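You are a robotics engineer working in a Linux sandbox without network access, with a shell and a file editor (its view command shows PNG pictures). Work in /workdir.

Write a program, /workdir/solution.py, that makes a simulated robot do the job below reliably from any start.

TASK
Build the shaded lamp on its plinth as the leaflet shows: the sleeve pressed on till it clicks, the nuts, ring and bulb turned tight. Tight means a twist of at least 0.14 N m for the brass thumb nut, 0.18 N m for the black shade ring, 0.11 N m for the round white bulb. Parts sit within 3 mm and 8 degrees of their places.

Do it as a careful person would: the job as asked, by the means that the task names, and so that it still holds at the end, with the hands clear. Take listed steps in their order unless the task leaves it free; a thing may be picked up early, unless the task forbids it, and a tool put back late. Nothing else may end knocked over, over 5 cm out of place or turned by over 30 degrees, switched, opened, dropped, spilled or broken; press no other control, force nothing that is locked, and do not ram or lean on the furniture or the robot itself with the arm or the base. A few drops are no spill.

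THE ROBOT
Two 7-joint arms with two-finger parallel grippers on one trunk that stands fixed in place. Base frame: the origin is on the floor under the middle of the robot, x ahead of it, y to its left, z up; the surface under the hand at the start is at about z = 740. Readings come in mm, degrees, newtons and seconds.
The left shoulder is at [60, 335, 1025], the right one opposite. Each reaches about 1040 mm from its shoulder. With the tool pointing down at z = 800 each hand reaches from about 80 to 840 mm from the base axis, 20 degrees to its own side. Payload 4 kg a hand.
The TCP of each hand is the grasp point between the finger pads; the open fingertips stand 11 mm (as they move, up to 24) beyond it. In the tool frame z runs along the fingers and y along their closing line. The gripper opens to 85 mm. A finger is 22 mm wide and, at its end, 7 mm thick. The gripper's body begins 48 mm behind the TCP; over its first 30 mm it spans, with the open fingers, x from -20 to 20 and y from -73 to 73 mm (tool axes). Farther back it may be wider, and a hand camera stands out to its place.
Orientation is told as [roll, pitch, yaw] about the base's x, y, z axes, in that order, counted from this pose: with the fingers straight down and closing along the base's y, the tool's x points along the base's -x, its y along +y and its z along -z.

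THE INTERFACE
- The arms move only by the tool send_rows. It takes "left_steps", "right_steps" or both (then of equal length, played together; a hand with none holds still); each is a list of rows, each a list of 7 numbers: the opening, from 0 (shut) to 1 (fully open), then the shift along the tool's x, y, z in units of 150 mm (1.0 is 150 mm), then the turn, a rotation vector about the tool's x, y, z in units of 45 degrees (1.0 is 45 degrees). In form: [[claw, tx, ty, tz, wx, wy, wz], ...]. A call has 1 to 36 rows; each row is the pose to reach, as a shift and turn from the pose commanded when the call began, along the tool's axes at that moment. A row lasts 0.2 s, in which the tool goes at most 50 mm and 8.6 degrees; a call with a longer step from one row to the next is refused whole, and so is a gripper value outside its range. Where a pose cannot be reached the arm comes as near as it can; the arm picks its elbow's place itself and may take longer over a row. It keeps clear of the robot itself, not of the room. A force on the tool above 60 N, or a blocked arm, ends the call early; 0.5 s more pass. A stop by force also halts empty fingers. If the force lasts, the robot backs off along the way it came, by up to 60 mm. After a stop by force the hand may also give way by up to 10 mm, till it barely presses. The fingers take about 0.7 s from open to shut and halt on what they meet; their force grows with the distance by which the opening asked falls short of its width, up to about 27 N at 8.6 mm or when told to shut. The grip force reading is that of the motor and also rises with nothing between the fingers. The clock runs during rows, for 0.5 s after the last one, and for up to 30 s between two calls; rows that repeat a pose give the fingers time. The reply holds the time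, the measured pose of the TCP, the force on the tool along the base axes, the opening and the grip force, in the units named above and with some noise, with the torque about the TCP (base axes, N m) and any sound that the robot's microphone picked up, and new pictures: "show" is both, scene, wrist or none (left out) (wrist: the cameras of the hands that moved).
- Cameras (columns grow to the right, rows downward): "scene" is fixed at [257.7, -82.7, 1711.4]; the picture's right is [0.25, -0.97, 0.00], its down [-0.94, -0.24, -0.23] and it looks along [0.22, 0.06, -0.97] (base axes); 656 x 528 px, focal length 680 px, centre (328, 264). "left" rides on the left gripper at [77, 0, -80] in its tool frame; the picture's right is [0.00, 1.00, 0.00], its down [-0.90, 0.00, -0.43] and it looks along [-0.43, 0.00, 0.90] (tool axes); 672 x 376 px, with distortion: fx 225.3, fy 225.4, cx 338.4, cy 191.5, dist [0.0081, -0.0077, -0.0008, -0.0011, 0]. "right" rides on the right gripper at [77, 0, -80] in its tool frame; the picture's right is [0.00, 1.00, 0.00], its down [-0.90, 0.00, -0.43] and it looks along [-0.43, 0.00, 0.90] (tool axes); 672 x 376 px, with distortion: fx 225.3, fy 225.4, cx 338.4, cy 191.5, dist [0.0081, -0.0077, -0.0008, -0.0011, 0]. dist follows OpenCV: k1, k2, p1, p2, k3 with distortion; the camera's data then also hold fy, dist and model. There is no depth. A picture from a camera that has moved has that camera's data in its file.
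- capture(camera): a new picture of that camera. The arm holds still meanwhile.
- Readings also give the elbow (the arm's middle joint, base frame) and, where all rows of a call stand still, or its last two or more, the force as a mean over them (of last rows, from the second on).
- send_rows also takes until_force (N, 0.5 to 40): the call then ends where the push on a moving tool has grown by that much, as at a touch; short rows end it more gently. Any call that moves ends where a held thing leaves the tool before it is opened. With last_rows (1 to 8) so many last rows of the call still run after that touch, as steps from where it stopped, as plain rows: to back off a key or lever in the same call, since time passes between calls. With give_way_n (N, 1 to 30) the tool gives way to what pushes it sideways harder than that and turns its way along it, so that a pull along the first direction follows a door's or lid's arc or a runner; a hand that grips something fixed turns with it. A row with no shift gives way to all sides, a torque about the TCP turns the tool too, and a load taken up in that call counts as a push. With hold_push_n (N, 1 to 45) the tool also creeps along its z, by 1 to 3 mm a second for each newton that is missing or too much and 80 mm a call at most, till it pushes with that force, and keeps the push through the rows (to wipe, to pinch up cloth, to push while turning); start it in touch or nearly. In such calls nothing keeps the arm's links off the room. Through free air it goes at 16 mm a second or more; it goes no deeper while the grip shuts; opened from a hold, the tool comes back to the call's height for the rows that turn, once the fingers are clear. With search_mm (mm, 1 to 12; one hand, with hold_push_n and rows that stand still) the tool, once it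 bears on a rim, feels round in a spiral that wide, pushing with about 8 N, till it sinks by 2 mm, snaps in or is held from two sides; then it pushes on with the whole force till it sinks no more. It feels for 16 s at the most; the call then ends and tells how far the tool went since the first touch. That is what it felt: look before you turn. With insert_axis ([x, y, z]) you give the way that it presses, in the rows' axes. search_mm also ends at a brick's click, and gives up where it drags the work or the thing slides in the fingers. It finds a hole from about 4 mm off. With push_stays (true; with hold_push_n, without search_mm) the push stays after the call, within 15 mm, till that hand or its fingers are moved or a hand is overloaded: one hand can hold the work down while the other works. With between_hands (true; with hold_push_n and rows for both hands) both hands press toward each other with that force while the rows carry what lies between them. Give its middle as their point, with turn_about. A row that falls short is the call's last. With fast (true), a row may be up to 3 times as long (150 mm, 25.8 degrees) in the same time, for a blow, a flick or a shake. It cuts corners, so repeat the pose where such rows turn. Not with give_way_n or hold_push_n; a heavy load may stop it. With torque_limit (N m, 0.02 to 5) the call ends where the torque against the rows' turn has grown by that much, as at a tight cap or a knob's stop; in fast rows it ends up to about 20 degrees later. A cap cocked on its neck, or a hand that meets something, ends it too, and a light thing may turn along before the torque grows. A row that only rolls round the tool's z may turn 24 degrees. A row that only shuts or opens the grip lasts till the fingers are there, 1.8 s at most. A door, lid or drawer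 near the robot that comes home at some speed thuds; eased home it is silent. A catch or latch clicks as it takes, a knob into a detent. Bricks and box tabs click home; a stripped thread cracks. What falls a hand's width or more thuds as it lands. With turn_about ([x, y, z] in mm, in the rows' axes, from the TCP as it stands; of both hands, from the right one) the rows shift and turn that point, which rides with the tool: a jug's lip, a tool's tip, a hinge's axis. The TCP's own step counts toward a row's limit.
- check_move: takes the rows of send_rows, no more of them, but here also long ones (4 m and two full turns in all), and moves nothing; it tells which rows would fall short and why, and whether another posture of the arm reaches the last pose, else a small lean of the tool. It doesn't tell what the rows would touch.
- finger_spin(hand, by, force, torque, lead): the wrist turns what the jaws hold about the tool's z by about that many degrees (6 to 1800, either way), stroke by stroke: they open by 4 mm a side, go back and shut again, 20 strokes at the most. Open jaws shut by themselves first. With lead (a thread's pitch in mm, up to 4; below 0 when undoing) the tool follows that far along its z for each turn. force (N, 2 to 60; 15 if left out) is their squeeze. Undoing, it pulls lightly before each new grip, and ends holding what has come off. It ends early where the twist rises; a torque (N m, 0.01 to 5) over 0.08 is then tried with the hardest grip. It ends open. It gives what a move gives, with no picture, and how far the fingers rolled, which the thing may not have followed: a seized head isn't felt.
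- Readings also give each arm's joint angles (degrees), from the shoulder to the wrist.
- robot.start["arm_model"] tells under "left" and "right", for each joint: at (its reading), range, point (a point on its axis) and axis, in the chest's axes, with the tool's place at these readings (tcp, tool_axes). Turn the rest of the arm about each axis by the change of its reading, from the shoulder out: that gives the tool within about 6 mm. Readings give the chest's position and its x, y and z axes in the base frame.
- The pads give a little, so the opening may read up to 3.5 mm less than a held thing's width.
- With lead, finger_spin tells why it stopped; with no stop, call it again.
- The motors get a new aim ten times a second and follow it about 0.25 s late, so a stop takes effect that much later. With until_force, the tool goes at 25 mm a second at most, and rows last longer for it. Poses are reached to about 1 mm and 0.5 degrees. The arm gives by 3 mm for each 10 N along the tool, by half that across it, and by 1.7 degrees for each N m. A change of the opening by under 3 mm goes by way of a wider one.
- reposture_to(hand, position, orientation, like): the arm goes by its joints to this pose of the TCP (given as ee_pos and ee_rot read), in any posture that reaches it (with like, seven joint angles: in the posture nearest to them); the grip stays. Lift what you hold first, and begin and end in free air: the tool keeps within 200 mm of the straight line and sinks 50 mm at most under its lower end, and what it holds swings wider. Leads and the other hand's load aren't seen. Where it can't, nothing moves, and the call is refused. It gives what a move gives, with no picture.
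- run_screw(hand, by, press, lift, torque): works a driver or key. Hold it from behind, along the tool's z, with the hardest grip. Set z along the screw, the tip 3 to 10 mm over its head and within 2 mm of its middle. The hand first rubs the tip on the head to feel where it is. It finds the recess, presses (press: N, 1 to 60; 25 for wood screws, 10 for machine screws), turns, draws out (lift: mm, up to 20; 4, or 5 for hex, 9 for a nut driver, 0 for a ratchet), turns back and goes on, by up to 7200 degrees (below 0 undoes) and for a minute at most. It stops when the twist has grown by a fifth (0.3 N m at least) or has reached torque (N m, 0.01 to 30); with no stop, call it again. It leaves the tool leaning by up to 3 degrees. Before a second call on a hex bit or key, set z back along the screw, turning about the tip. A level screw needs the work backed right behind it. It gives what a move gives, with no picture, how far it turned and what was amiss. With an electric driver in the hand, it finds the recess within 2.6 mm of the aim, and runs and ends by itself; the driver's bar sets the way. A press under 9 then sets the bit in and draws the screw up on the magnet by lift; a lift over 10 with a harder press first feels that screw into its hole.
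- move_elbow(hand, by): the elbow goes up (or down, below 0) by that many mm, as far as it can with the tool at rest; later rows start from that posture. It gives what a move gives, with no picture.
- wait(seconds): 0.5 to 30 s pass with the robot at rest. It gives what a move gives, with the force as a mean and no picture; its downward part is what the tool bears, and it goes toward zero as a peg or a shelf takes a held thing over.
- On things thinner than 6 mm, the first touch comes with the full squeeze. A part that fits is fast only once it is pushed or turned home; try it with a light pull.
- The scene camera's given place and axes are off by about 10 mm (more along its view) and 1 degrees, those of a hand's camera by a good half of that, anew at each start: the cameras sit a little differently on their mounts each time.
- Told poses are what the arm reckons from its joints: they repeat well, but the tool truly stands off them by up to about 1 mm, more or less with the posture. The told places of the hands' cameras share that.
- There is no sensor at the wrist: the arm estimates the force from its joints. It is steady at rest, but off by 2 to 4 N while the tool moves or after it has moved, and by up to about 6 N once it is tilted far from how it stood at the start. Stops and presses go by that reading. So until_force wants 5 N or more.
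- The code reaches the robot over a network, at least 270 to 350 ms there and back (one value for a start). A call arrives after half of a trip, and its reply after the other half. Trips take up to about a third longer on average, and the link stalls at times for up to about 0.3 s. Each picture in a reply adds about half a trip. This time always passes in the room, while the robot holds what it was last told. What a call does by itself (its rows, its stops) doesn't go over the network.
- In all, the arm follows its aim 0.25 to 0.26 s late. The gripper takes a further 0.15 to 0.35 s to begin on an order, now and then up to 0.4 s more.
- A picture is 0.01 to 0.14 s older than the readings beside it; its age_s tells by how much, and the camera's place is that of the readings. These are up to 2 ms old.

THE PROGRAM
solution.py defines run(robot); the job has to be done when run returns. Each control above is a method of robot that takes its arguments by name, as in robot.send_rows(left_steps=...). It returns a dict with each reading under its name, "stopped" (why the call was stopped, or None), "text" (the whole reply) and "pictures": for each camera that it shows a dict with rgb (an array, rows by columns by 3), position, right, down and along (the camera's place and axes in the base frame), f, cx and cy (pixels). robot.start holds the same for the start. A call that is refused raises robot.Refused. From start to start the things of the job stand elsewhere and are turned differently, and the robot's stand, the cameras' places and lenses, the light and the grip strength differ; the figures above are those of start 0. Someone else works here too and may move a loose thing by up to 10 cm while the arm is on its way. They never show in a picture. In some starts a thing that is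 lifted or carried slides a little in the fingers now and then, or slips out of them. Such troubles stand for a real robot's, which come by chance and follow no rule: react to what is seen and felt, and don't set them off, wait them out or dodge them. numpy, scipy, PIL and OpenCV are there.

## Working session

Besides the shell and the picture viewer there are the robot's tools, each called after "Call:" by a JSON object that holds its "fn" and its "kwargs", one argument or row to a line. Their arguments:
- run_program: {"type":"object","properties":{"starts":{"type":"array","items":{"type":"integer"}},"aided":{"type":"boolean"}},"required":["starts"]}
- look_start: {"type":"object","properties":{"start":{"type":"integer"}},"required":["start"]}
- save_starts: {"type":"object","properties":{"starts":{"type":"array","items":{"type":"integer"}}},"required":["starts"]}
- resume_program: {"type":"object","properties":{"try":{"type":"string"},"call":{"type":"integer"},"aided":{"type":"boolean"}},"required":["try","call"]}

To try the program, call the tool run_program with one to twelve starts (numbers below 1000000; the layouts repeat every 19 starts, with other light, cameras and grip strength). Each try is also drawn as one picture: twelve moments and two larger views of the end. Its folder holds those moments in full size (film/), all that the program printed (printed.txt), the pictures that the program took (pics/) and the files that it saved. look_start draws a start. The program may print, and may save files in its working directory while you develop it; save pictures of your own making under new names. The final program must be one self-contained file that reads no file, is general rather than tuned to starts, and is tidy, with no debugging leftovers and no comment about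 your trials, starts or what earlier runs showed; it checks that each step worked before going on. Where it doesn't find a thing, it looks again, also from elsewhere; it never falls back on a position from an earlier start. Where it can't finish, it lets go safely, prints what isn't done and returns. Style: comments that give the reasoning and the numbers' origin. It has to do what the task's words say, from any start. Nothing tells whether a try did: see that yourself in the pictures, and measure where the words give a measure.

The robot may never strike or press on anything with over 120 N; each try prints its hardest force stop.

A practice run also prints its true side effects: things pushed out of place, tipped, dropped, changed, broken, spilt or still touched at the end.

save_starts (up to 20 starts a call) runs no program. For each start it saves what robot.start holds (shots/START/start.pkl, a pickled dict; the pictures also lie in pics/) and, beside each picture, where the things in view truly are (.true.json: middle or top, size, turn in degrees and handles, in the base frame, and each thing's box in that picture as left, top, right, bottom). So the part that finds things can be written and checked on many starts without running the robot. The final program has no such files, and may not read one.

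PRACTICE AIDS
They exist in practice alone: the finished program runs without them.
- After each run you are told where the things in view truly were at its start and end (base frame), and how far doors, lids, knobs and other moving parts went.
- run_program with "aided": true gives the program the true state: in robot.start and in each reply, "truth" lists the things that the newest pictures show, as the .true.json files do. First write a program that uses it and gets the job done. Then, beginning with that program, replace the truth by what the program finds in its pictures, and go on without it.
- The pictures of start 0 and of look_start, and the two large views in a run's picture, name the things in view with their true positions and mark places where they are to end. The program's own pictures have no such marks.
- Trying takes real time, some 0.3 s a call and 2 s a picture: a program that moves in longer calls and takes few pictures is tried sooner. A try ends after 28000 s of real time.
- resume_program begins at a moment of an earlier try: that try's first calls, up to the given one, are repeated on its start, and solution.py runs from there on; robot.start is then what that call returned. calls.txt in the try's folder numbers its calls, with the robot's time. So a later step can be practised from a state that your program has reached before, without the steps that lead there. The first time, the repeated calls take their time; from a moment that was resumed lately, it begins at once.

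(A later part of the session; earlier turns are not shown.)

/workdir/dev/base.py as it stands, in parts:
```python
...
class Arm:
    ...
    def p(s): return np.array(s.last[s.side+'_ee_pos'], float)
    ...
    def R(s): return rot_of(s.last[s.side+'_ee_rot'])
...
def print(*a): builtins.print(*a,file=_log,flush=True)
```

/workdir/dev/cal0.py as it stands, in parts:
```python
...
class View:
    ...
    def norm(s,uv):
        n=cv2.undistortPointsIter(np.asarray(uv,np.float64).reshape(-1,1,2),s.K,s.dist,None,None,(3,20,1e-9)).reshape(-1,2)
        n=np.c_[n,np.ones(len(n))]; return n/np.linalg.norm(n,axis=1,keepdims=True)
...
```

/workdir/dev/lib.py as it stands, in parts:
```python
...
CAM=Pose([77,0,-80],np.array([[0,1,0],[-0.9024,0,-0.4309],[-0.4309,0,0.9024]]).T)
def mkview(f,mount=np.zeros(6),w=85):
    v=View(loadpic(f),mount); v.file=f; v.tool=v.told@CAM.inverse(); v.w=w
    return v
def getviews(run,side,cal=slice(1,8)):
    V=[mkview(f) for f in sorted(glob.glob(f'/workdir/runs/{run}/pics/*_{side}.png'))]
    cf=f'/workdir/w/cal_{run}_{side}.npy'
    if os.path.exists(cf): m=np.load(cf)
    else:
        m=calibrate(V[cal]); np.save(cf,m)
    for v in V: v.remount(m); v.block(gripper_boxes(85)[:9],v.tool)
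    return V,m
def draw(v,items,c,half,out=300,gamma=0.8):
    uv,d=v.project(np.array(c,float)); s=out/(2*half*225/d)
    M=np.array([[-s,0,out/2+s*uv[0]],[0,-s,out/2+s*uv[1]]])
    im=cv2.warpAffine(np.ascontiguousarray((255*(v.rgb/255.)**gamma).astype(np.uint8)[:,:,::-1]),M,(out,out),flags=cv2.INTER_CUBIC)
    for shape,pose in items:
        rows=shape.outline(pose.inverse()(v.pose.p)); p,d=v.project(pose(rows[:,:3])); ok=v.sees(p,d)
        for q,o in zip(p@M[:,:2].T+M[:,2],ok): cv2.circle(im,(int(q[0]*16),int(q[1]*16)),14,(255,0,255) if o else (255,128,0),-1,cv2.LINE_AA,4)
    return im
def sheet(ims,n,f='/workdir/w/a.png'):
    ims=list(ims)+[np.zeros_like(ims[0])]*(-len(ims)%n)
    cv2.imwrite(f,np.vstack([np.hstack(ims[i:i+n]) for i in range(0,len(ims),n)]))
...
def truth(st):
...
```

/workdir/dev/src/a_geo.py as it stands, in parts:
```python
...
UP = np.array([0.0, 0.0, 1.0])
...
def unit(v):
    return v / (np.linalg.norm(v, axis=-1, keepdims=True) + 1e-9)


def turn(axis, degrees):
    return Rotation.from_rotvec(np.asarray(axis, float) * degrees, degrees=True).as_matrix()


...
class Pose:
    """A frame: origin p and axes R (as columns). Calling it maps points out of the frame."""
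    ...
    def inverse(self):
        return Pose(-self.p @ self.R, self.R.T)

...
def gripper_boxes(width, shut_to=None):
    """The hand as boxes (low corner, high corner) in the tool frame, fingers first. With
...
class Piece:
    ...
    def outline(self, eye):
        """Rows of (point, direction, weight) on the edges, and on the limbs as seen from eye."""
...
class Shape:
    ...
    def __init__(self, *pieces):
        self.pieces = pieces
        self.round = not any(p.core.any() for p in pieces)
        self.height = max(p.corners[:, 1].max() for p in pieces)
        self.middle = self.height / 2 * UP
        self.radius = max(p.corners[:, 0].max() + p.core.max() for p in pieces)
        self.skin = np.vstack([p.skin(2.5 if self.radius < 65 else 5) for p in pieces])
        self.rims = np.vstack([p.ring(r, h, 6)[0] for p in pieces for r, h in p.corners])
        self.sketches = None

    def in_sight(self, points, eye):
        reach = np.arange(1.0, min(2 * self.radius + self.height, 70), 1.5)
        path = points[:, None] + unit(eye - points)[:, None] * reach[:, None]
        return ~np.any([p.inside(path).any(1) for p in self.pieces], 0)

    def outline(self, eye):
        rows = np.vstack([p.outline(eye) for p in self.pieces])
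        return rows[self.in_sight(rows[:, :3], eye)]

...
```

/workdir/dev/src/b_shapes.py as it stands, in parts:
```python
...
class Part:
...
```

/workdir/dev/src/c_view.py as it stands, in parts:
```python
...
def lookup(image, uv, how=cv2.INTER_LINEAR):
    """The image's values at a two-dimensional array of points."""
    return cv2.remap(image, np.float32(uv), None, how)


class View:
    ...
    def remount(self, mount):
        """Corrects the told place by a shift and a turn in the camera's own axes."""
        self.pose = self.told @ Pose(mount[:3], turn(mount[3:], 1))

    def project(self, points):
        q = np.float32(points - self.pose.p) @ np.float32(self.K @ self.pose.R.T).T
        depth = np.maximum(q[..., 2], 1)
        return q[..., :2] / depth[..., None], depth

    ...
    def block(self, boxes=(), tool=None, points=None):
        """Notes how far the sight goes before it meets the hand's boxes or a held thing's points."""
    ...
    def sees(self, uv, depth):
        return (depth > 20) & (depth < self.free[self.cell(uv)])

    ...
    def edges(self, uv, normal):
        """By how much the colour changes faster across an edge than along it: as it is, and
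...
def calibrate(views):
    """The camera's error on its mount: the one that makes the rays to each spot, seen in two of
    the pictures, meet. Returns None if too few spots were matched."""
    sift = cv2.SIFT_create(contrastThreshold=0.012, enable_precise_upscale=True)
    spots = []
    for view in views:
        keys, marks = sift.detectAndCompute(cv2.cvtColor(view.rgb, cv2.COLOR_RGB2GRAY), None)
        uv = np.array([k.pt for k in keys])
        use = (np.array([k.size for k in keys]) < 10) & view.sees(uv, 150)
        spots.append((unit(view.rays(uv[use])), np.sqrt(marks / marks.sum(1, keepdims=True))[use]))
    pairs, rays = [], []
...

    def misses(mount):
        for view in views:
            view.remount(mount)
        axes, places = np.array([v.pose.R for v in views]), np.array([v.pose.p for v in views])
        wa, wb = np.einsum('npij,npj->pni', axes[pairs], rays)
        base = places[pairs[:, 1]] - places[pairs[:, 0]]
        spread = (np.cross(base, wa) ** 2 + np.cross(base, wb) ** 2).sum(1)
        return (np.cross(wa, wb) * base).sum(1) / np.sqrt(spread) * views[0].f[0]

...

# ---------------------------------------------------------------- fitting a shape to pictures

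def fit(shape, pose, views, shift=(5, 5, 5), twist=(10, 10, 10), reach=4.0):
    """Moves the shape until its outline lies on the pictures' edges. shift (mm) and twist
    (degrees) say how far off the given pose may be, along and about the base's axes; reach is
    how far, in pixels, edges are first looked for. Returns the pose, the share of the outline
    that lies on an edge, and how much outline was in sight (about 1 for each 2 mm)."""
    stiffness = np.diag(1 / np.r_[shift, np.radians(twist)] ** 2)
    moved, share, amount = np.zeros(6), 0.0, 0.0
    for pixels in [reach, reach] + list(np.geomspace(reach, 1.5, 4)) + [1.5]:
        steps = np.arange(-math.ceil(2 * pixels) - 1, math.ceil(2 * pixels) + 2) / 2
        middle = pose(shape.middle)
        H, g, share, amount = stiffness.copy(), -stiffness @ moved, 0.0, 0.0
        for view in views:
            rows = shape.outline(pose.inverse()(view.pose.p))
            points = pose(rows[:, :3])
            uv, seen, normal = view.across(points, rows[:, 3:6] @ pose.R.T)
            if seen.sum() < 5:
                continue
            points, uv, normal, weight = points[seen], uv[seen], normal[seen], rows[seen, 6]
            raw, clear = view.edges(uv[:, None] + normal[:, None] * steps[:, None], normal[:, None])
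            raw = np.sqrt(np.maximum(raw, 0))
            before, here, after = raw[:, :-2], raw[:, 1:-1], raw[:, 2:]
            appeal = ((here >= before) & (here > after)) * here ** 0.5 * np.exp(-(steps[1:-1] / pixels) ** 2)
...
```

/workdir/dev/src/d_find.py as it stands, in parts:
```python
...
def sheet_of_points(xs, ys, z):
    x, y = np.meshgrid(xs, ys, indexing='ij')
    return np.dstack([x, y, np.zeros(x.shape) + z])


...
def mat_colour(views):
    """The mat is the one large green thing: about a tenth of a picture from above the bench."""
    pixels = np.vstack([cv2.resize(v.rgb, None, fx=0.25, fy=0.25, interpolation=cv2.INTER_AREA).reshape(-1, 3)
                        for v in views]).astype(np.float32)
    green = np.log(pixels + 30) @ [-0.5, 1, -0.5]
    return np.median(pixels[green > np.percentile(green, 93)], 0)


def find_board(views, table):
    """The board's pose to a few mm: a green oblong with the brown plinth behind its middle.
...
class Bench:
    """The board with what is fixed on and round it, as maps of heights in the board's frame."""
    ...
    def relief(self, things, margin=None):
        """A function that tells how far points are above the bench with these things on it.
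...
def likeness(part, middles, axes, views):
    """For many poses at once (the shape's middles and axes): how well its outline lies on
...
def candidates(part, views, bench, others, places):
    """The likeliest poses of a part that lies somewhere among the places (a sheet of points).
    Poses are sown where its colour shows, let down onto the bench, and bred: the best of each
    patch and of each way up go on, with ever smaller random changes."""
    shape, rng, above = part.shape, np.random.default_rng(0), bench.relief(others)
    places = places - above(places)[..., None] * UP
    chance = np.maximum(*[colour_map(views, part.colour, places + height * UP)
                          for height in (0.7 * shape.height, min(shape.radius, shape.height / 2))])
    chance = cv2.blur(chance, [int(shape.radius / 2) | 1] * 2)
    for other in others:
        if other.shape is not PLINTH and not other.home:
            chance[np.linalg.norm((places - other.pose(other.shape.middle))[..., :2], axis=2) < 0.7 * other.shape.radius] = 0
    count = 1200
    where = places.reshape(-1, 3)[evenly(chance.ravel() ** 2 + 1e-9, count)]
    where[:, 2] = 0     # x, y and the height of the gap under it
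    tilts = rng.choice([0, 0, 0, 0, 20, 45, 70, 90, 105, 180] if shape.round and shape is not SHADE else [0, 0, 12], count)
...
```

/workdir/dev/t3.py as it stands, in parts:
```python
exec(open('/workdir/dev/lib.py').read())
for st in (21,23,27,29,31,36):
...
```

```bash
cd /workdir && python - <<'E'
s=open('dev/src/c_view.py').read()
s=s.replace('''    the pictures, meet. Returns None if too few spots were matched."""''','''    the pictures, meet. Returns it and those spots, or None if too few were matched."""''')
old=s[s.index('    def misses(mount):'):s.index('# ---------------------------------------------------------------- fitting')]
new='''    def sights(mount):
        for view in views:
            view.remount(mount)
        axes, places = np.array([v.pose.R for v in views]), np.array([v.pose.p for v in views])
        return *np.einsum('npij,npj->pni', axes[pairs], rays), places[pairs[:, 0]], places[pairs[:, 1]]

    def misses(mount):
        wa, wb, a, b = sights(mount)
        spread = (np.cross(b - a, wa) ** 2 + np.cross(b - a, wb) ** 2).sum(1)
        return (np.cross(wa, wb) * (b - a)).sum(1) / np.sqrt(spread) * views[0].f[0]

    mount = np.zeros(6)
    for pixels in (3, 1, 0.4):
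        mount = least_squares(misses, mount, loss='cauchy', f_scale=pixels).x
    wa, wb, a, b = sights(mount)
    square = np.cross(wa, wb)
    size = (square ** 2).sum(1) + 1e-9
    points = a + wa * ((np.cross(b - a, wb) * square).sum(1) / size)[:, None]
    return mount, points[(abs(misses(mount)) < 0.7) & (size > 0.15 ** 2)]


'''
s=s.replace(old,new)
s=s.replace('''def fit(shape, pose, views, shift=(5, 5, 5), twist=(10, 10, 10), reach=4.0):
    """Moves the shape until its outline lies on the pictures' edges. shift (mm) and twist
    (degrees) say how far off the given pose may be, along and about the base's axes; reach is
    how far, in pixels, edges are first looked for. Returns the pose, the share of the outline
    that lies on an edge, and how much outline was in sight (about 1 for each 2 mm)."""
    stiffness = np.diag(1 / np.r_[shift, np.radians(twist)] ** 2)
    moved, share, amount = np.zeros(6), 0.0, 0.0
    for pixels in [reach, reach] + list(np.geomspace(reach, 1.5, 4)) + [1.5]:
''','''def visible_outline(shape, pose, view, covers):
    """The rows of the shape's outline that are hidden neither by itself nor by the covers."""
    rows = shape.outline(pose.inverse()(view.pose.p))
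    for cover in covers:
        into = cover.pose.inverse()
        points, eye = (into @ pose)(rows[:, :3]), into(view.pose.p)
        off = np.linalg.norm(np.cross(cover.shape.middle - points, unit(eye - points)), axis=1)
        doubtful = np.flatnonzero(off < math.hypot(cover.shape.radius, cover.shape.height / 2))
        rows = np.delete(rows, doubtful[~cover.shape.in_sight(points[doubtful], eye)], 0)
    return rows


def fit(shape, pose, views, shift=(5, 5, 5), twist=(10, 10, 10), reach=4.0, covers=()):
    """Moves the shape until its outline lies on the pictures' edges. shift (mm) and twist
    (degrees) say how far off the given pose may be, along and about the base's axes; reach is
    how far, in pixels, edges are first looked for. Returns the pose, the share of the outline
    that lies on an edge, and how much outline was in sight (about 1 for each 2 mm)."""
    stiffness = np.diag(1 / np.r_[shift, np.radians(twist)] ** 2)
    moved, share, amount = np.zeros(6), 0.0, 0.0
    for pixels in [reach, reach] + list(np.geomspace(reach, 1.5, 4)) + [1.5]:
''')
s=s.replace("            rows = shape.outline(pose.inverse()(view.pose.p))\n            points = pose(rows[:, :3])","            rows = visible_outline(shape, pose, view, covers)\n            points = pose(rows[:, :3])")
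open('dev/src/c_view.py','w').write(s)
s=open('dev/src/a_geo.py').read()
s=s.replace("reach = np.arange(1.0, min(2 * self.radius + self.height, 70), 1.5)","reach = np.arange(1.0, min(2 * self.radius + self.height + 20, 90), 1.5)")
open('dev/src/a_geo.py','w').write(s)
s=open('dev/lib.py').read()
s=s.replace("m=calibrate(V[cal]);","m=calibrate(V[cal])[0];")
open('dev/lib.py','w').write(s)
E
cat >> dev/src/d_find.py <<'E'


def locate(part, views, bench, others, places):
    """The part's pose if it shows among the places, else None."""
    shape, found = part.shape, []
    for _, pose in candidates(part, views, bench, others, places)[:5]:
        middle = pose(shape.middle)
        if any(crowds(middle, shape, other) for other in others):
            continue
        near = sorted((v for v in views if v.sees(*v.project(middle))), key=lambda v: np.linalg.norm(v.pose.p - middle))[:6]
        pose, share, amount = fit(shape, pose, near, (3, 3, 2), (10, 10, 10), 2.5)
        score, colour = (x[0] for x in likeness(part, pose(shape.middle)[None], pose.R[None], views))
        found.append((score + share, score, share, colour, amount, pose))
    found.sort(key=lambda f: -f[0])
    return found


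def crowds(middle, shape, other):
    """Whether a part with its middle there would sit in the other thing's own place."""
    return np.linalg.norm(middle - other.pose(other.shape.middle)) < 0.75 * min(other.shape.radius, 20) + 4
E
cat > dev/t4.py <<'E'
exec(open('/workdir/dev/lib.py').read())
KEY={'holder':'porcelain','thumb nut':'thumb nut','insert':'contact insert','sleeve':'sleeve','shade':'enamel','shade ring':'shade ring','bulb':'white bulb'}
for st in map(int,sys.argv[1:]):
    T,B=truth(st); t0=time.time(); VV={}; spots=[]
    for side in ('left','right'):
        W=[mkview(f) for f in sorted(glob.glob(f'/workdir/runs/006_start{st}/pics/*_{side}.png'))[1:8]]
        m=mat_colour(W)
        for v in W: v.mat=m; v.block(gripper_boxes(85)[:9],v.tool)
        mount,sp=calibrate(W); spots.append(sp); VV[side]=W,mount
    V=VV['left'][0]+VV['right'][0]
    b=find_board(V,740); b,sh,am=fit(BOARD,b,V,(5,5,3),(.01,.01,2),4)
    for side,(W,mount) in VV.items():
        q,s2,_=fit(BOARD,b,W,(2,2,3),(.01,.01,.3),2.5); dz=q.p[2]-740; print(side,(B.inverse()@q).p.round(1),round(s2,2),end=' ')
        mount[:3]+=dz*CAM.R[2]
        mat=np.median(np.vstack([lookup(v.rgb,uv[v.sees(uv,d)&(d<380)][None])[0] for v in W for uv,d in [v.project(b(sheet_of_points(np.arange(-110,110,6),np.arange(-255,255,6),12)))]]),0)
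        for v in W: v.remount(mount); v.mat=mat; v.maps={}
    b,sh,am=fit(BOARD,Pose([*b.p[:2],740],b.R),V,(2,2,.01),(.01,.01,.5),2)
    pl=Part('plinth',PLINTH,'wood',(0,0,0),0,None,home=True); pl.pose,s3,_=fit(PLINTH,b@Pose([50,0,12],turn(UP,90)),V,(1.5,1.5,.3),(.01,.01,1),2)
    bench=Bench(b,np.vstack(spots)); d=B.inverse()@b; lf=[t for t in T if t['name']=='shaded lamp leaflet'][0]
    print('\n',st,'board',d.p.round(1),round(np.degrees(np.arctan2(d.R[1,0],d.R[0,0])),2),round(sh,2),'plinth',B.inverse()(pl.pose.p).round(1),round(s3,2),'foot',bench.foot.round(2),B.inverse()(lf['centre']).round()-[97,0,0],lf['yaw'],round(time.time()-t0,1))
    places=b(sheet_of_points(np.arange(-180,180,3),np.arange(-300,300,3),0)); known=[pl]; K=kit()
    for part in [K[i] for i in (5,0,7,4,6,3,1,2)]:
        t0=time.time(); F=locate(part,V,bench,known,places)
        tt=[t for t in T if KEY[part.name] in t['name']]
        o=[]
        for tot,score,share,colour,amount,pose in F[:3]:
            c=pose(part.shape.middle); t=min(tt,key=lambda t:np.linalg.norm(c-t['centre']))
            o.append(f"[{tot:.2f} sc{score:.2f} sh{share:.2f} c{colour:.2f} err {np.linalg.norm(c-t['centre']):.1f} tilt {pose.tilt:.0f}/{t['tilt']}]")
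        print(f'  {part.name:10s} {time.time()-t0:.1f}s',*o)
        if F: part.pose=F[0][-1]; known.append(part)
E
python dev/t4.py 21 23 27 > w/o1 2>&1 & python dev/t4.py 29 31 36 > w/o2 2>&1; wait; cat w/o1 w/o2
```

```text
left [ -0.6  -0.3 -12.6] 0.46 right [ -0.7  -0.7 -11.7] 0.55 
 21 board [ -0.6  -0.5 -12. ] 0.01 0.5 plinth [49.6 -0.3  0.2] 0.63 foot [ 1.8079e+02 -1.0000e-02] [186.  29. 121.] -90.0 5.8
  shade      1.6s [2.12 sc1.18 sh0.94 c0.85 err 0.7 tilt 1/0] [0.58 sc0.39 sh0.19 c0.48 err 261.3 tilt 15/0] [0.54 sc0.38 sh0.16 c0.70 err 292.7 tilt 24/0]
  holder     1.3s [1.57 sc1.01 sh0.56 c0.89 err 0.6 tilt 13/14] [1.04 sc0.71 sh0.33 c0.81 err 3.5 tilt 4/14] [0.67 sc0.47 sh0.20 c0.73 err 140.0 tilt 12/14]
  bulb       0.8s [2.01 sc1.21 sh0.79 c0.86 err 4.3 tilt 13/0] [1.75 sc1.05 sh0.70 c0.78 err 7.2 tilt 25/0] [0.72 sc0.58 sh0.14 c0.82 err 3.9 tilt 162/0]
  sleeve     1.2s [1.73 sc1.09 sh0.64 c0.89 err 1.1 tilt 1/0] [1.41 sc0.96 sh0.45 c0.84 err 1.3 tilt 179/0] [1.01 sc0.69 sh0.32 c0.79 err 7.6 tilt 38/0]
  shade ring 0.9s [1.83 sc1.13 sh0.70 c0.83 err 1.1 tilt 0/0] [1.81 sc1.12 sh0.69 c0.82 err 1.4 tilt 180/0] [0.85 sc0.60 sh0.25 c0.61 err 16.2 tilt 148/0]
  insert     0.7s [1.95 sc1.15 sh0.80 c0.84 err 0.8 tilt 2/0] [1.88 sc1.12 sh0.76 c0.84 err 2.8 tilt 175/0] [1.38 sc0.90 sh0.48 c0.74 err 3.4 tilt 151/0]
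  thumb nut  0.7s [1.88 sc1.18 sh0.70 c0.87 err 0.6 tilt 2/0] [1.82 sc1.11 sh0.71 c0.87 err 1.5 tilt 2/0] [1.50 sc1.03 sh0.48 c0.87 err 1.7 tilt 170/0]
  thumb nut  0.6s [1.82 sc1.11 sh0.71 c0.87 err 1.6 tilt 2/0] [1.80 sc1.10 sh0.71 c0.86 err 1.7 tilt 6/0] [1.75 sc1.11 sh0.63 c0.86 err 1.8 tilt 9/0]
left [ -1.8  -0.1 -12.4] 0.45 right [ -0.4  -0.6 -11.8] 0.49 
 23 board [ -0.8  -0.4 -12. ] 0.05 0.43 plinth [49.1 -0.3  0.4] 0.52 foot [ 1.6005e+02 -8.0000e-02] [169.  -1. 121.] -85.0 5.7
  shade      1.0s [2.12 sc1.23 sh0.89 c0.87 err 0.4 tilt 0/0] [0.71 sc0.43 sh0.28 c0.48 err 440.6 tilt 15/0] [0.50 sc0.37 sh0.13 c0.72 err 119.0 tilt 23/0]
  holder     1.2s [1.77 sc1.06 sh0.71 c0.86 err 0.9 tilt 1/0] [1.76 sc1.05 sh0.71 c0.84 err 0.9 tilt 1/0] [0.68 sc0.49 sh0.19 c0.85 err 485.4 tilt 20/0]
  bulb       0.5s [1.10 sc0.69 sh0.41 c0.79 err 4.7 tilt 16/0] [0.63 sc0.46 sh0.17 c0.88 err 407.4 tilt 83/0] [0.61 sc0.44 sh0.17 c0.72 err 389.2 tilt 4/0]
  sleeve     0.8s [1.79 sc1.14 sh0.65 c0.87 err 0.8 tilt 1/0] [1.51 sc1.04 sh0.47 c0.83 err 1.1 tilt 179/0] [1.09 sc0.79 sh0.30 c0.75 err 7.3 tilt 33/0]
  shade ring 0.6s [1.58 sc1.07 sh0.51 c0.78 err 1.0 tilt 0/0] [1.56 sc1.08 sh0.48 c0.78 err 1.3 tilt 180/0] [0.75 sc0.55 sh0.20 c0.39 err 254.9 tilt 11/0]
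  insert     0.6s [1.64 sc1.11 sh0.53 c0.83 err 1.3 tilt 1/0] [1.50 sc1.03 sh0.47 c0.78 err 1.2 tilt 177/0] [1.04 sc0.79 sh0.26 c0.78 err 6.1 tilt 37/0]
  thumb nut  0.8s [1.78 sc1.12 sh0.66 c0.84 err 0.9 tilt 2/0] [1.77 sc1.14 sh0.64 c0.83 err 0.5 tilt 9/0] [1.66 sc1.08 sh0.58 c0.79 err 2.6 tilt 16/0]
  thumb nut  0.5s [1.23 sc0.75 sh0.48 c0.64 err 1.0 tilt 90/90] [1.10 sc0.72 sh0.38 c0.67 err 2.0 tilt 85/90] [1.08 sc0.72 sh0.36 c0.60 err 2.4 tilt 26/90]
left [ -0.6   1.5 -12.7] 0.55 right [  0.   -0.  -12.3] 0.44 
 27 board [ -0.1   1.1 -12. ] 0.07 0.43 plinth [50.3  0.9 -0.1] 0.56 foot [145.05  -0.  ] [156.  22. 121.] -89.0 5.2
  shade      1.0s [2.05 sc1.18 sh0.87 c0.85 err 1.1 tilt 0/0] [0.67 sc0.39 sh0.28 c0.50 err 310.3 tilt 2/0] [0.57 sc0.38 sh0.19 c0.76 err 316.1 tilt 22/0]
  holder     1.4s [1.79 sc1.13 sh0.66 c0.90 err 1.4 tilt 1/0] [1.76 sc1.10 sh0.66 c0.89 err 1.4 tilt 1/0] [0.75 sc0.47 sh0.28 c0.67 err 1.5 tilt 3/0]
  bulb       0.5s [1.42 sc0.92 sh0.50 c0.58 err 1.4 tilt 1/0] [0.75 sc0.49 sh0.26 c0.72 err 240.2 tilt 25/0] [0.69 sc0.47 sh0.22 c0.52 err 4.7 tilt 28/0]
  sleeve     0.8s [1.55 sc0.98 sh0.57 c0.82 err 1.6 tilt 0/0] [1.28 sc0.88 sh0.40 c0.85 err 1.8 tilt 178/0] [0.87 sc0.62 sh0.25 c0.78 err 8.1 tilt 44/0]
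  shade ring 0.6s [1.49 sc0.89 sh0.60 c0.66 err 1.2 tilt 162/17] [1.09 sc0.80 sh0.29 c0.67 err 5.3 tilt 4/17] [0.98 sc0.68 sh0.30 c0.57 err 14.0 tilt 166/17]
  insert     0.5s [1.34 sc0.83 sh0.51 c0.81 err 1.9 tilt 33/31] [1.29 sc0.79 sh0.50 c0.78 err 2.4 tilt 145/31] [1.08 sc0.69 sh0.39 c0.81 err 2.7 tilt 159/31]
  thumb nut  0.6s [1.72 sc1.04 sh0.68 c0.77 err 1.3 tilt 2/0] [1.71 sc1.01 sh0.70 c0.65 err 1.6 tilt 1/0] [1.68 sc1.00 sh0.68 c0.62 err 2.1 tilt 6/0]
  thumb nut  0.5s [1.71 sc1.01 sh0.70 c0.65 err 1.6 tilt 1/0] [1.69 sc1.00 sh0.69 c0.63 err 2.1 tilt 5/0] [1.55 sc0.97 sh0.58 c0.65 err 2.7 tilt 21/0]
left [  0.7  -0.3 -10.4] 0.5 right [-0.8 -0.9 -9.6] 0.51 
 29 board [ -0.3  -0.6 -12. ] 0.11 0.48 plinth [50.2 -0.6  0.2] 0.56 foot [ 1.7609e+02 -7.0000e-02] [182.   6. 121.] -43.0 5.5
  shade      1.6s [2.11 sc1.19 sh0.92 c0.85 err 1.8 tilt 0/0] [0.78 sc0.44 sh0.34 c0.52 err 381.5 tilt 3/0] [0.58 sc0.43 sh0.15 c0.82 err 361.8 tilt 14/0]
  holder     1.3s [1.74 sc1.08 sh0.66 c0.91 err 0.2 tilt 1/0] [1.71 sc1.05 sh0.66 c0.90 err 0.2 tilt 1/0] [0.69 sc0.55 sh0.15 c0.85 err 340.4 tilt 8/0]
  bulb       0.7s [0.69 sc0.49 sh0.20 c0.79 err 325.4 tilt 102/0] [0.67 sc0.49 sh0.19 c0.86 err 333.4 tilt 85/0] [0.67 sc0.48 sh0.19 c0.84 err 333.0 tilt 84/0]
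  sleeve     1.1s [1.51 sc0.96 sh0.55 c0.80 err 0.8 tilt 1/0] [1.20 sc0.85 sh0.35 c0.81 err 1.2 tilt 175/0] [0.82 sc0.60 sh0.22 c0.74 err 6.7 tilt 76/0]
  shade ring 0.8s [1.80 sc1.16 sh0.65 c0.85 err 0.9 tilt 0/0] [1.79 sc1.15 sh0.64 c0.87 err 1.1 tilt 179/0] [0.99 sc0.69 sh0.30 c0.63 err 14.9 tilt 141/0]
  insert     0.7s [2.00 sc1.17 sh0.83 c0.85 err 0.9 tilt 0/0] [1.92 sc1.12 sh0.80 c0.85 err 1.1 tilt 174/0] [1.36 sc0.87 sh0.49 c0.77 err 4.9 tilt 145/0]
  thumb nut  0.6s [1.71 sc1.05 sh0.66 c0.80 err 1.7 tilt 2/0] [1.69 sc1.06 sh0.63 c0.81 err 2.4 tilt 9/0] [1.66 sc1.02 sh0.64 c0.80 err 1.9 tilt 8/0]
  thumb nut  0.6s [1.48 sc0.84 sh0.64 c0.69 err 1.5 tilt 57/58] [1.21 sc0.66 sh0.56 c0.12 err 146.8 tilt 107/0] [1.21 sc0.78 sh0.43 c0.74 err 2.3 tilt 136/58]
left [  0.    1.1 -12.8] 0.58 right [  0.3   0.4 -12.1] 0.55 
 31 board [  0.2   0.7 -12. ] -0.09 0.55 plinth [50.7  0.8 -0.1] 0.59 foot [1.6799e+02 8.0000e-02] [174. -21. 121.] -95.0 5.4
  shade      0.9s [2.03 sc1.21 sh0.82 c0.86 err 0.7 tilt 1/0] [0.74 sc0.45 sh0.28 c0.39 err 369.9 tilt 11/0] [0.52 sc0.31 sh0.21 c0.20 err 330.3 tilt 9/0]
  holder     1.2s [1.81 sc1.12 sh0.69 c0.86 err 1.1 tilt 0/0] [0.72 sc0.47 sh0.25 c0.77 err 34.2 tilt 4/0] [0.68 sc0.49 sh0.19 c0.69 err 219.5 tilt 11/0]
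  bulb       0.5s [1.50 sc0.90 sh0.60 c0.89 err 5.4 tilt 16/0] [1.13 sc0.71 sh0.42 c0.85 err 10.8 tilt 40/0] [0.95 sc0.59 sh0.36 c0.69 err 13.0 tilt 44/0]
  sleeve     0.7s [1.74 sc1.08 sh0.66 c0.82 err 1.2 tilt 22/21] [1.31 sc0.89 sh0.42 c0.76 err 3.6 tilt 165/21] [1.16 sc0.79 sh0.37 c0.80 err 1.9 tilt 155/21]
  shade ring 0.6s [1.80 sc1.16 sh0.64 c0.88 err 1.2 tilt 1/0] [1.79 sc1.16 sh0.63 c0.88 err 1.3 tilt 179/0] [0.89 sc0.65 sh0.24 c0.67 err 13.9 tilt 35/0]
  insert     0.5s [1.81 sc1.15 sh0.67 c0.84 err 1.7 tilt 0/0] [1.74 sc1.11 sh0.63 c0.82 err 2.1 tilt 179/0] [1.07 sc0.78 sh0.29 c0.75 err 6.8 tilt 145/0]
  thumb nut  0.5s [1.85 sc1.18 sh0.67 c0.85 err 1.4 tilt 4/0] [1.74 sc1.12 sh0.62 c0.79 err 2.5 tilt 12/0] [1.66 sc1.08 sh0.58 c0.72 err 3.9 tilt 28/0]
  thumb nut  0.4s [1.55 sc0.99 sh0.56 c0.70 err 0.8 tilt 179/180] [1.52 sc1.00 sh0.52 c0.66 err 1.6 tilt 5/180] [1.05 sc0.74 sh0.31 c0.70 err 15.6 tilt 49/0]
left [ -0.    0.8 -13.9] 0.5 right [ -0.3   0.4 -11.3] 0.51 
 36 board [  0.    0.7 -12. ] 0.01 0.48 plinth [50.1  1.4 -0.1] 0.65 foot [1.6325e+02 3.0000e-02] [172.  20. 121.] -93.0 5.1
  shade      0.9s [2.14 sc1.20 sh0.94 c0.85 err 1.4 tilt 1/0] [0.70 sc0.44 sh0.26 c0.64 err 356.0 tilt 10/0] [0.61 sc0.40 sh0.21 c0.50 err 318.4 tilt 5/0]
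  holder     1.3s [1.68 sc1.01 sh0.67 c0.87 err 1.4 tilt 1/0] [1.66 sc0.98 sh0.68 c0.84 err 1.3 tilt 0/0] [0.67 sc0.46 sh0.21 c0.71 err 213.4 tilt 13/0]
  bulb       0.5s [1.69 sc0.97 sh0.72 c0.88 err 1.6 tilt 5/0] [1.31 sc0.80 sh0.50 c0.83 err 11.0 tilt 39/0] [1.19 sc0.71 sh0.48 c0.84 err 11.4 tilt 41/0]
  sleeve     0.9s [1.61 sc1.01 sh0.60 c0.86 err 1.9 tilt 20/19] [1.33 sc0.91 sh0.42 c0.86 err 2.2 tilt 160/19] [1.06 sc0.76 sh0.30 c0.86 err 1.8 tilt 158/19]
  shade ring 0.7s [1.71 sc1.05 sh0.66 c0.76 err 1.8 tilt 20/20] [1.69 sc1.04 sh0.65 c0.75 err 1.7 tilt 160/20] [0.85 sc0.57 sh0.28 c0.59 err 10.7 tilt 19/20]
  insert     0.6s [1.67 sc0.96 sh0.71 c0.84 err 1.4 tilt 0/0] [1.50 sc0.90 sh0.60 c0.82 err 1.3 tilt 178/0] [1.39 sc0.84 sh0.54 c0.77 err 3.6 tilt 12/0]
  thumb nut  0.6s [1.60 sc0.96 sh0.65 c0.72 err 1.9 tilt 39/37] [1.26 sc0.75 sh0.51 c0.58 err 1.5 tilt 90/90] [1.19 sc0.77 sh0.42 c0.69 err 3.8 tilt 142/37]
  thumb nut  0.5s [1.27 sc0.75 sh0.51 c0.58 err 1.5 tilt 90/90] [1.14 sc0.73 sh0.41 c0.57 err 3.6 tilt 89/90] [0.80 sc0.56 sh0.24 c0.54 err 3.9 tilt 103/90]
```

```bash
cd /workdir && python - <<'E'
s=open('dev/src/a_geo.py').read()
s=s.replace('''        self.middle = self.height / 2 * UP
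''','''        self.middle = (pieces[0].ball[1] if pieces[0].ball else self.height / 2) * UP
''')
s=s.replace('''        self.sketches = None

''','''        self.size = np.linalg.norm(self.rims - self.middle, axis=1).max()
        self.sketches = None

''',1)
s=s.replace("min(2 * self.radius + self.height + 20, 90)","min(2 * self.size + 20, 90)")
open('dev/src/a_geo.py','w').write(s)
s=open('dev/src/c_view.py').read()
s=s.replace("off < math.hypot(cover.shape.radius, cover.shape.height / 2)","off < cover.shape.size")
open('dev/src/c_view.py','w').write(s)
s=open('dev/src/d_find.py').read()
s=s.replace("for height in (0.7 * shape.height, min(shape.radius, shape.height / 2))","for height in (0.72 * shape.height, min(shape.radius, shape.height / 2))")
s=s.replace("        found.append((score + share, score, share, colour, amount, pose))","""        gap = above(pose(shape.rims)).min()
        found.append((score + share - 0.04 * min(abs(gap), 5), score, share, colour, amount, gap, pose))""")
s=s.replace("    shape, found = part.shape, []\n","    shape, found, above = part.shape, [], bench.relief(others)\n")
s=s.replace("fit(shape, pose, near, (3, 3, 2), (10, 10, 10), 2.5)","fit(shape, pose, near, (3, 3, 1), (10, 10, 10), 3)")
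open('dev/src/d_find.py','w').write(s)
s=open('dev/t4.py').read()
s=s.replace("amount,pose in","amount,gap,pose in").replace("c{colour:.2f} err","c{colour:.2f} n{amount:.0f} g{gap:.1f} err").replace("c=pose(part.shape.middle)","c=pose(part.shape.height/2*UP)")
s=s.replace("        print(f'  {part.name","        if part.name in ('bulb','thumb nut','insert'): print(f'  {part.name")
open('dev/t4.py','w').write(s)
E
python dev/t4.py 21 23 27 > w/o1 2>&1 & python dev/t4.py 29 31 36 > w/o2 2>&1; wait; cat w/o1 w/o2 | grep -v '^left'; grep -i "close\|nut" runs/006_start31/printed.txt | cut -c1-150 | head -20
```

```text
 21 board [ -0.6  -0.5 -12. ] 0.01 0.5 plinth [49.6 -0.3  0.2] 0.63 foot [ 1.8079e+02 -1.0000e-02] [186.  29. 121.] -90.0 5.5
  bulb       0.8s [2.16 sc1.32 sh0.85 c0.92 n480 g0.3 err 0.8 tilt 1/0] [0.58 sc0.47 sh0.14 c0.76 n781 g-0.7 err 141.9 tilt 69/0] [0.51 sc0.45 sh0.17 c0.81 n790 g-2.7 err 294.4 tilt 81/0]
  insert     0.7s [1.90 sc1.15 sh0.80 c0.84 n886 g-1.2 err 0.7 tilt 2/0] [1.78 sc1.13 sh0.76 c0.84 n486 g-2.5 err 2.6 tilt 175/0] [1.25 sc0.85 sh0.44 c0.76 n504 g-1.1 err 4.0 tilt 149/0]
  thumb nut  0.7s [1.88 sc1.18 sh0.71 c0.87 n536 g-0.0 err 0.6 tilt 2/0] [1.79 sc1.12 sh0.72 c0.87 n516 g-1.2 err 1.4 tilt 2/0] [1.49 sc1.03 sh0.47 c0.87 n698 g-0.2 err 1.7 tilt 171/0]
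  thumb nut  0.6s [1.78 sc1.12 sh0.71 c0.87 n521 g-1.2 err 1.4 tilt 2/0] [1.76 sc1.11 sh0.70 c0.87 n518 g-1.2 err 1.5 tilt 6/0] [1.70 sc1.13 sh0.62 c0.86 n517 g-1.4 err 1.4 tilt 10/0]
 23 board [ -0.8  -0.4 -12. ] 0.05 0.43 plinth [49.1 -0.3  0.4] 0.52 foot [ 1.6005e+02 -8.0000e-02] [169.  -1. 121.] -85.0 6.1
  bulb       0.5s [1.15 sc0.81 sh0.41 c0.91 n599 g1.8 err 4.7 tilt 15/0] [1.07 sc0.75 sh0.38 c0.83 n667 g-1.4 err 11.2 tilt 38/0] [0.76 sc0.60 sh0.23 c0.80 n841 g-1.7 err 396.8 tilt 162/0]
  insert     0.6s [1.61 sc1.11 sh0.53 c0.83 n852 g0.7 err 1.3 tilt 1/0] [1.46 sc1.03 sh0.47 c0.77 n490 g-0.8 err 1.2 tilt 176/0] [0.97 sc0.73 sh0.25 c0.72 n603 g0.5 err 7.2 tilt 141/0]
  thumb nut  0.6s [1.77 sc1.13 sh0.66 c0.84 n555 g-0.5 err 0.9 tilt 2/0] [1.75 sc1.13 sh0.64 c0.82 n537 g-0.5 err 1.2 tilt 6/0] [1.66 sc1.09 sh0.59 c0.84 n554 g-0.7 err 1.3 tilt 13/0]
  thumb nut  0.5s [1.21 sc0.75 sh0.48 c0.64 n632 g-0.3 err 1.0 tilt 90/90] [1.06 sc0.72 sh0.35 c0.60 n523 g0.3 err 2.5 tilt 26/90] [1.02 sc0.72 sh0.34 c0.66 n758 g-1.1 err 11.3 tilt 172/0]
 27 board [ -0.1   1.1 -12. ] 0.07 0.43 plinth [50.3  0.9 -0.1] 0.56 foot [145.05  -0.  ] [156.  22. 121.] -89.0 5.5
  bulb       0.6s [1.49 sc0.97 sh0.53 c0.63 n735 g0.3 err 1.0 tilt 1/0] [0.90 sc0.79 sh0.31 c0.67 n732 g5.2 err 7.8 tilt 30/0] [0.71 sc0.52 sh0.24 c0.72 n564 g1.3 err 243.9 tilt 33/0]
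  insert     0.6s [1.33 sc0.83 sh0.51 c0.81 n884 g0.1 err 1.9 tilt 33/31] [1.26 sc0.81 sh0.49 c0.79 n506 g-1.2 err 2.1 tilt 145/31] [1.03 sc0.67 sh0.51 c0.62 n484 g3.6 err 488.4 tilt 176/31]
  thumb nut  0.6s [1.71 sc1.04 sh0.68 c0.77 n548 g-0.1 err 1.3 tilt 3/0] [1.70 sc1.01 sh0.70 c0.65 n555 g0.3 err 1.6 tilt 1/0] [1.69 sc1.00 sh0.70 c0.63 n548 g0.2 err 2.1 tilt 4/0]
  thumb nut  0.4s [1.70 sc1.01 sh0.70 c0.65 n556 g0.3 err 1.6 tilt 1/0] [1.69 sc1.01 sh0.69 c0.65 n547 g0.0 err 1.3 tilt 7/0] [1.69 sc1.00 sh0.70 c0.63 n548 g0.2 err 2.1 tilt 5/0]
 29 board [ -0.3  -0.6 -12. ] 0.11 0.48 plinth [50.2 -0.6  0.2] 0.56 foot [ 1.7609e+02 -7.0000e-02] [182.   6. 121.] -43.0 5.6
  bulb       0.8s [1.52 sc0.99 sh0.73 c0.94 n462 g-5.7 err 1.7 tilt 6/0] [0.63 sc0.51 sh0.14 c0.83 n882 g-0.4 err 163.2 tilt 103/0] [0.63 sc0.51 sh0.13 c0.83 n882 g-0.3 err 181.1 tilt 106/0]
  insert     0.7s [1.99 sc1.17 sh0.83 c0.85 n890 g-0.2 err 0.9 tilt 0/0] [1.51 sc1.02 sh0.50 c0.80 n498 g-0.4 err 2.6 tilt 159/0] [1.14 sc0.80 sh0.40 c0.69 n903 g1.5 err 7.1 tilt 22/0]
  thumb nut  0.6s [1.68 sc1.05 sh0.66 c0.80 n549 g-0.5 err 1.7 tilt 2/0] [1.68 sc1.06 sh0.65 c0.81 n537 g-0.8 err 2.0 tilt 9/0] [1.62 sc1.01 sh0.64 c0.80 n550 g-0.8 err 1.8 tilt 7/0]
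  thumb nut  0.5s [1.40 sc0.84 sh0.64 c0.69 n552 g-1.7 err 1.5 tilt 57/58] [1.36 sc0.82 sh0.59 c0.71 n558 g-1.4 err 1.0 tilt 61/58] [1.07 sc0.77 sh0.41 c0.73 n690 g-2.8 err 2.1 tilt 135/58]
 31 board [  0.2   0.7 -12. ] -0.09 0.55 plinth [50.7  0.8 -0.1] 0.59 foot [1.6799e+02 8.0000e-02] [174. -21. 121.] -95.0 6.0
  bulb       0.5s [1.44 sc0.91 sh0.60 c0.87 n467 g1.7 err 5.6 tilt 18/0] [0.63 sc0.39 sh0.24 c0.65 n700 g-0.1 err 330.6 tilt 8/0] [0.62 sc0.47 sh0.18 c0.70 n561 g0.8 err 456.9 tilt 26/0]
  insert     0.5s [1.78 sc1.15 sh0.67 c0.84 n907 g0.7 err 1.8 tilt 0/0] [1.59 sc1.09 sh0.55 c0.81 n509 g-1.0 err 1.9 tilt 176/0] [1.06 sc0.78 sh0.29 c0.74 n594 g0.1 err 6.8 tilt 145/0]
  thumb nut  0.5s [1.85 sc1.18 sh0.68 c0.85 n558 g-0.2 err 1.7 tilt 4/0] [1.81 sc1.14 sh0.69 c0.82 n539 g-0.5 err 1.2 tilt 8/0] [1.78 sc1.14 sh0.66 c0.80 n558 g-0.5 err 2.5 tilt 12/0]
  thumb nut  0.4s [1.54 sc0.99 sh0.56 c0.70 n690 g0.1 err 0.8 tilt 179/180] [1.42 sc0.99 sh0.52 c0.66 n525 g-2.2 err 1.9 tilt 5/180] [1.29 sc0.97 sh0.42 c0.76 n558 g-2.5 err 10.1 tilt 9/0]
 36 board [  0.    0.7 -12. ] 0.01 0.48 plinth [50.1  1.4 -0.1] 0.65 foot [1.6325e+02 3.0000e-02] [172.  20. 121.] -93.0 5.3
  bulb       0.5s [1.59 sc0.99 sh0.69 c0.93 n498 g2.3 err 6.4 tilt 21/0] [0.96 sc0.69 sh0.47 c0.81 n777 g6.2 err 13.4 tilt 48/0] [0.66 sc0.54 sh0.19 c0.72 n635 g-1.9 err 7.6 tilt 16/0]
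  insert     0.7s [1.62 sc0.95 sh0.72 c0.84 n898 g1.3 err 1.5 tilt 0/0] [1.28 sc0.90 sh0.48 c0.81 n500 g-2.4 err 2.4 tilt 172/0] [1.20 sc0.80 sh0.41 c0.83 n854 g-0.4 err 4.9 tilt 26/0]
  thumb nut  0.6s [1.42 sc0.96 sh0.64 c0.72 n519 g-4.6 err 1.9 tilt 39/37] [1.25 sc0.75 sh0.51 c0.58 n736 g-0.3 err 1.5 tilt 90/90] [1.19 sc0.85 sh0.38 c0.65 n532 g-1.0 err 3.2 tilt 10/37]
  thumb nut  0.5s [1.26 sc0.75 sh0.51 c0.58 n736 g-0.2 err 1.6 tilt 90/90] [1.13 sc0.73 sh0.41 c0.57 n718 g-0.3 err 3.7 tilt 89/90] [0.77 sc0.52 sh0.26 c0.52 n554 g0.3 err 1.9 tilt 39/90]
brass thumb nut t36/49 [292.1, 306.6, 819.4] [0.2, 0.3, 59.8] F [1.1, -1.5, -0.6] Tz 0.12 w 85.2 ff 0.1 j7 65.5  
brass thumb nut t40/53 [292.2, 307.7, 818.8] [0.0, -0.1, -20.1] F [0.7, -2.3, -1.6] Tz 0.1 w 85.2 ff 0.0 j7 125.2  
brass thumb nut t64/81 [230.7, -12.9, 806.9] [0.2, 0.0, 19.9] F [0.7, -0.8, -0.3] Tz 0.18 w 85.2 ff 0.0 j7 173.7  
brass thumb nut t67/85 [229.9, -12.6, 807.3] [0.1, 0.0, -60.0] F [0.1, 0.0, 0.0] Tz -0.13 w 85.2 ff 0.0 j7 106.6  
```

```bash
cd /workdir && cat > w/q3.py <<'E'
exec(open('/workdir/dev/lib.py').read())
T,B=truth(27); ims=[]
for side in ('left','right'):
    V=getviews('006_start27',side)[0]
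    for v in V[:12]:
        im=draw(v,[],B([-45,-50,25]),90,out=130); cv2.putText(im,v.file[-13:-4],(2,12),0,.4,(0,255,255)); ims.append(im)
sheet(ims,12)
E
python w/q3.py; grep -c . runs/006_start27/calls.txt; head -20 runs/006_start27/printed.txt | cut -c1-120
```

```text
44
wall 1798051562.9169292
L t2/4 [419.5, 220.2, 1059.9] [0.1, 7.9, -0.1] F [0.3, -1.5, -0.5] Tz -0.19 w 85.1 ff 0.1 j7 160.2  
R t2/4 [419.8, -220.0, 1059.8] [0.1, 8.1, 0.0] F [0.3, 0.5, -1.5] Tz 0.05 w 85.1 ff 0.0 j7 149.3  
L t4/7 [414.9, 159.6, 982.0] [-0.2, 15.2, 0.0] F [-0.1, 0.3, 0.8] Tz 0.06 w 85.1 ff 0.1 j7 152.4  
R t4/7 [414.8, -240.3, 981.5] [-0.1, 15.1, 0.0] F [-0.1, 0.8, -1.3] Tz 0.26 w 85.1 ff 0.0 j7 149.4  
L t7/11 [455.6, 220.6, 922.5] [0.3, 4.9, 60.2] F [-0.9, -1.3, -0.6] Tz -0.1 w 85.1 ff 0.0 j7 109.2  
R t7/11 [455.4, -300.2, 922.8] [0.3, 4.9, -60.0] F [-0.8, 0.4, -1.3] Tz 0.01 w 85.1 ff 0.1 j7 107.7  
L t10/16 [474.4, 199.5, 952.7] [-0.2, 10.3, 120.0] F [-1.8, -0.2, -1.6] Tz -0.05 w 85.1 ff 0.0 j7 56.2  
R t10/16 [475.9, -279.6, 952.3] [-0.1, 9.7, -120.2] F [-1.1, -1.8, 0.2] Tz -0.02 w 85.1 ff 0.0 j7 57.7  
L t14/21 [495.5, 180.3, 881.0] [-14.9, -0.1, -0.1] F [-0.5, -1.2, -0.8] Tz -0.01 w 85.1 ff 0.1 j7 166.8  
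R t14/21 [494.1, -259.2, 881.3] [15.4, -0.1, 0.4] F [1.5, -0.7, -2.2] Tz 0.11 w 85.1 ff 0.1 j7 159.8  
L t16/25 [344.2, 149.9, 882.9] [0.0, -15.0, -15.3] F [-2.4, 0.0, -0.6] Tz 0.01 w 85.1 ff 0.1 j7 130.9  
R t16/25 [345.3, -230.0, 882.2] [-0.4, -15.1, 14.7] F [-1.2, 0.4, -1.5] Tz -0.01 w 85.1 ff 0.1 j7 141.2  
L t19/28 [415.1, 170.2, 881.4] [9.9, 20.0, 0.2] F [-1.0, -1.8, 0.7] Tz 0.0 w 85.1 ff 0.0 j7 143.7  
R t19/28 [415.0, -249.4, 881.6] [-9.9, 20.1, 0.1] F [-2.0, -1.3, -0.4] Tz 0.13 w 85.1 ff 0.1 j7 143.4  
L t22/32 [425.0, 360.1, 1002.6] [-0.1, 0.1, 0.2] F [-1.4, -0.7, -1.6] Tz -0.17 w 85.1 ff 0.1 j7 175.5  
R t22/32 [426.0, -440.2, 1001.7] [0.2, 0.1, 0.0] F [-0.9, -0.2, -1.3] Tz -0.01 w 85.1 ff 0.2 j7 175.3  
porcelain lamp holder t26/37 [553.5, 114.8, 850.4] [-0.1, 0.1, -19.8] F [0.0, -0.8, -1.0] Tz 0.01 w 85.1 ff 0.1 j7 155.3
porcelain lamp holder t29/41 [554.0, 114.7, 850.7] [-0.3, 0.1, 59.9] F [-1.3, 0.3, -2.4] Tz -0.1 w 85.1 ff 0.0 j7 88.6  
brass thumb nut t34/46 [333.5, 172.9, 806.7] [0.1, -0.2, 60.3] F [-2.0, -1.3, -1.0] Tz -0.14 w 85.1 ff 0.1 j7 76.1  
```

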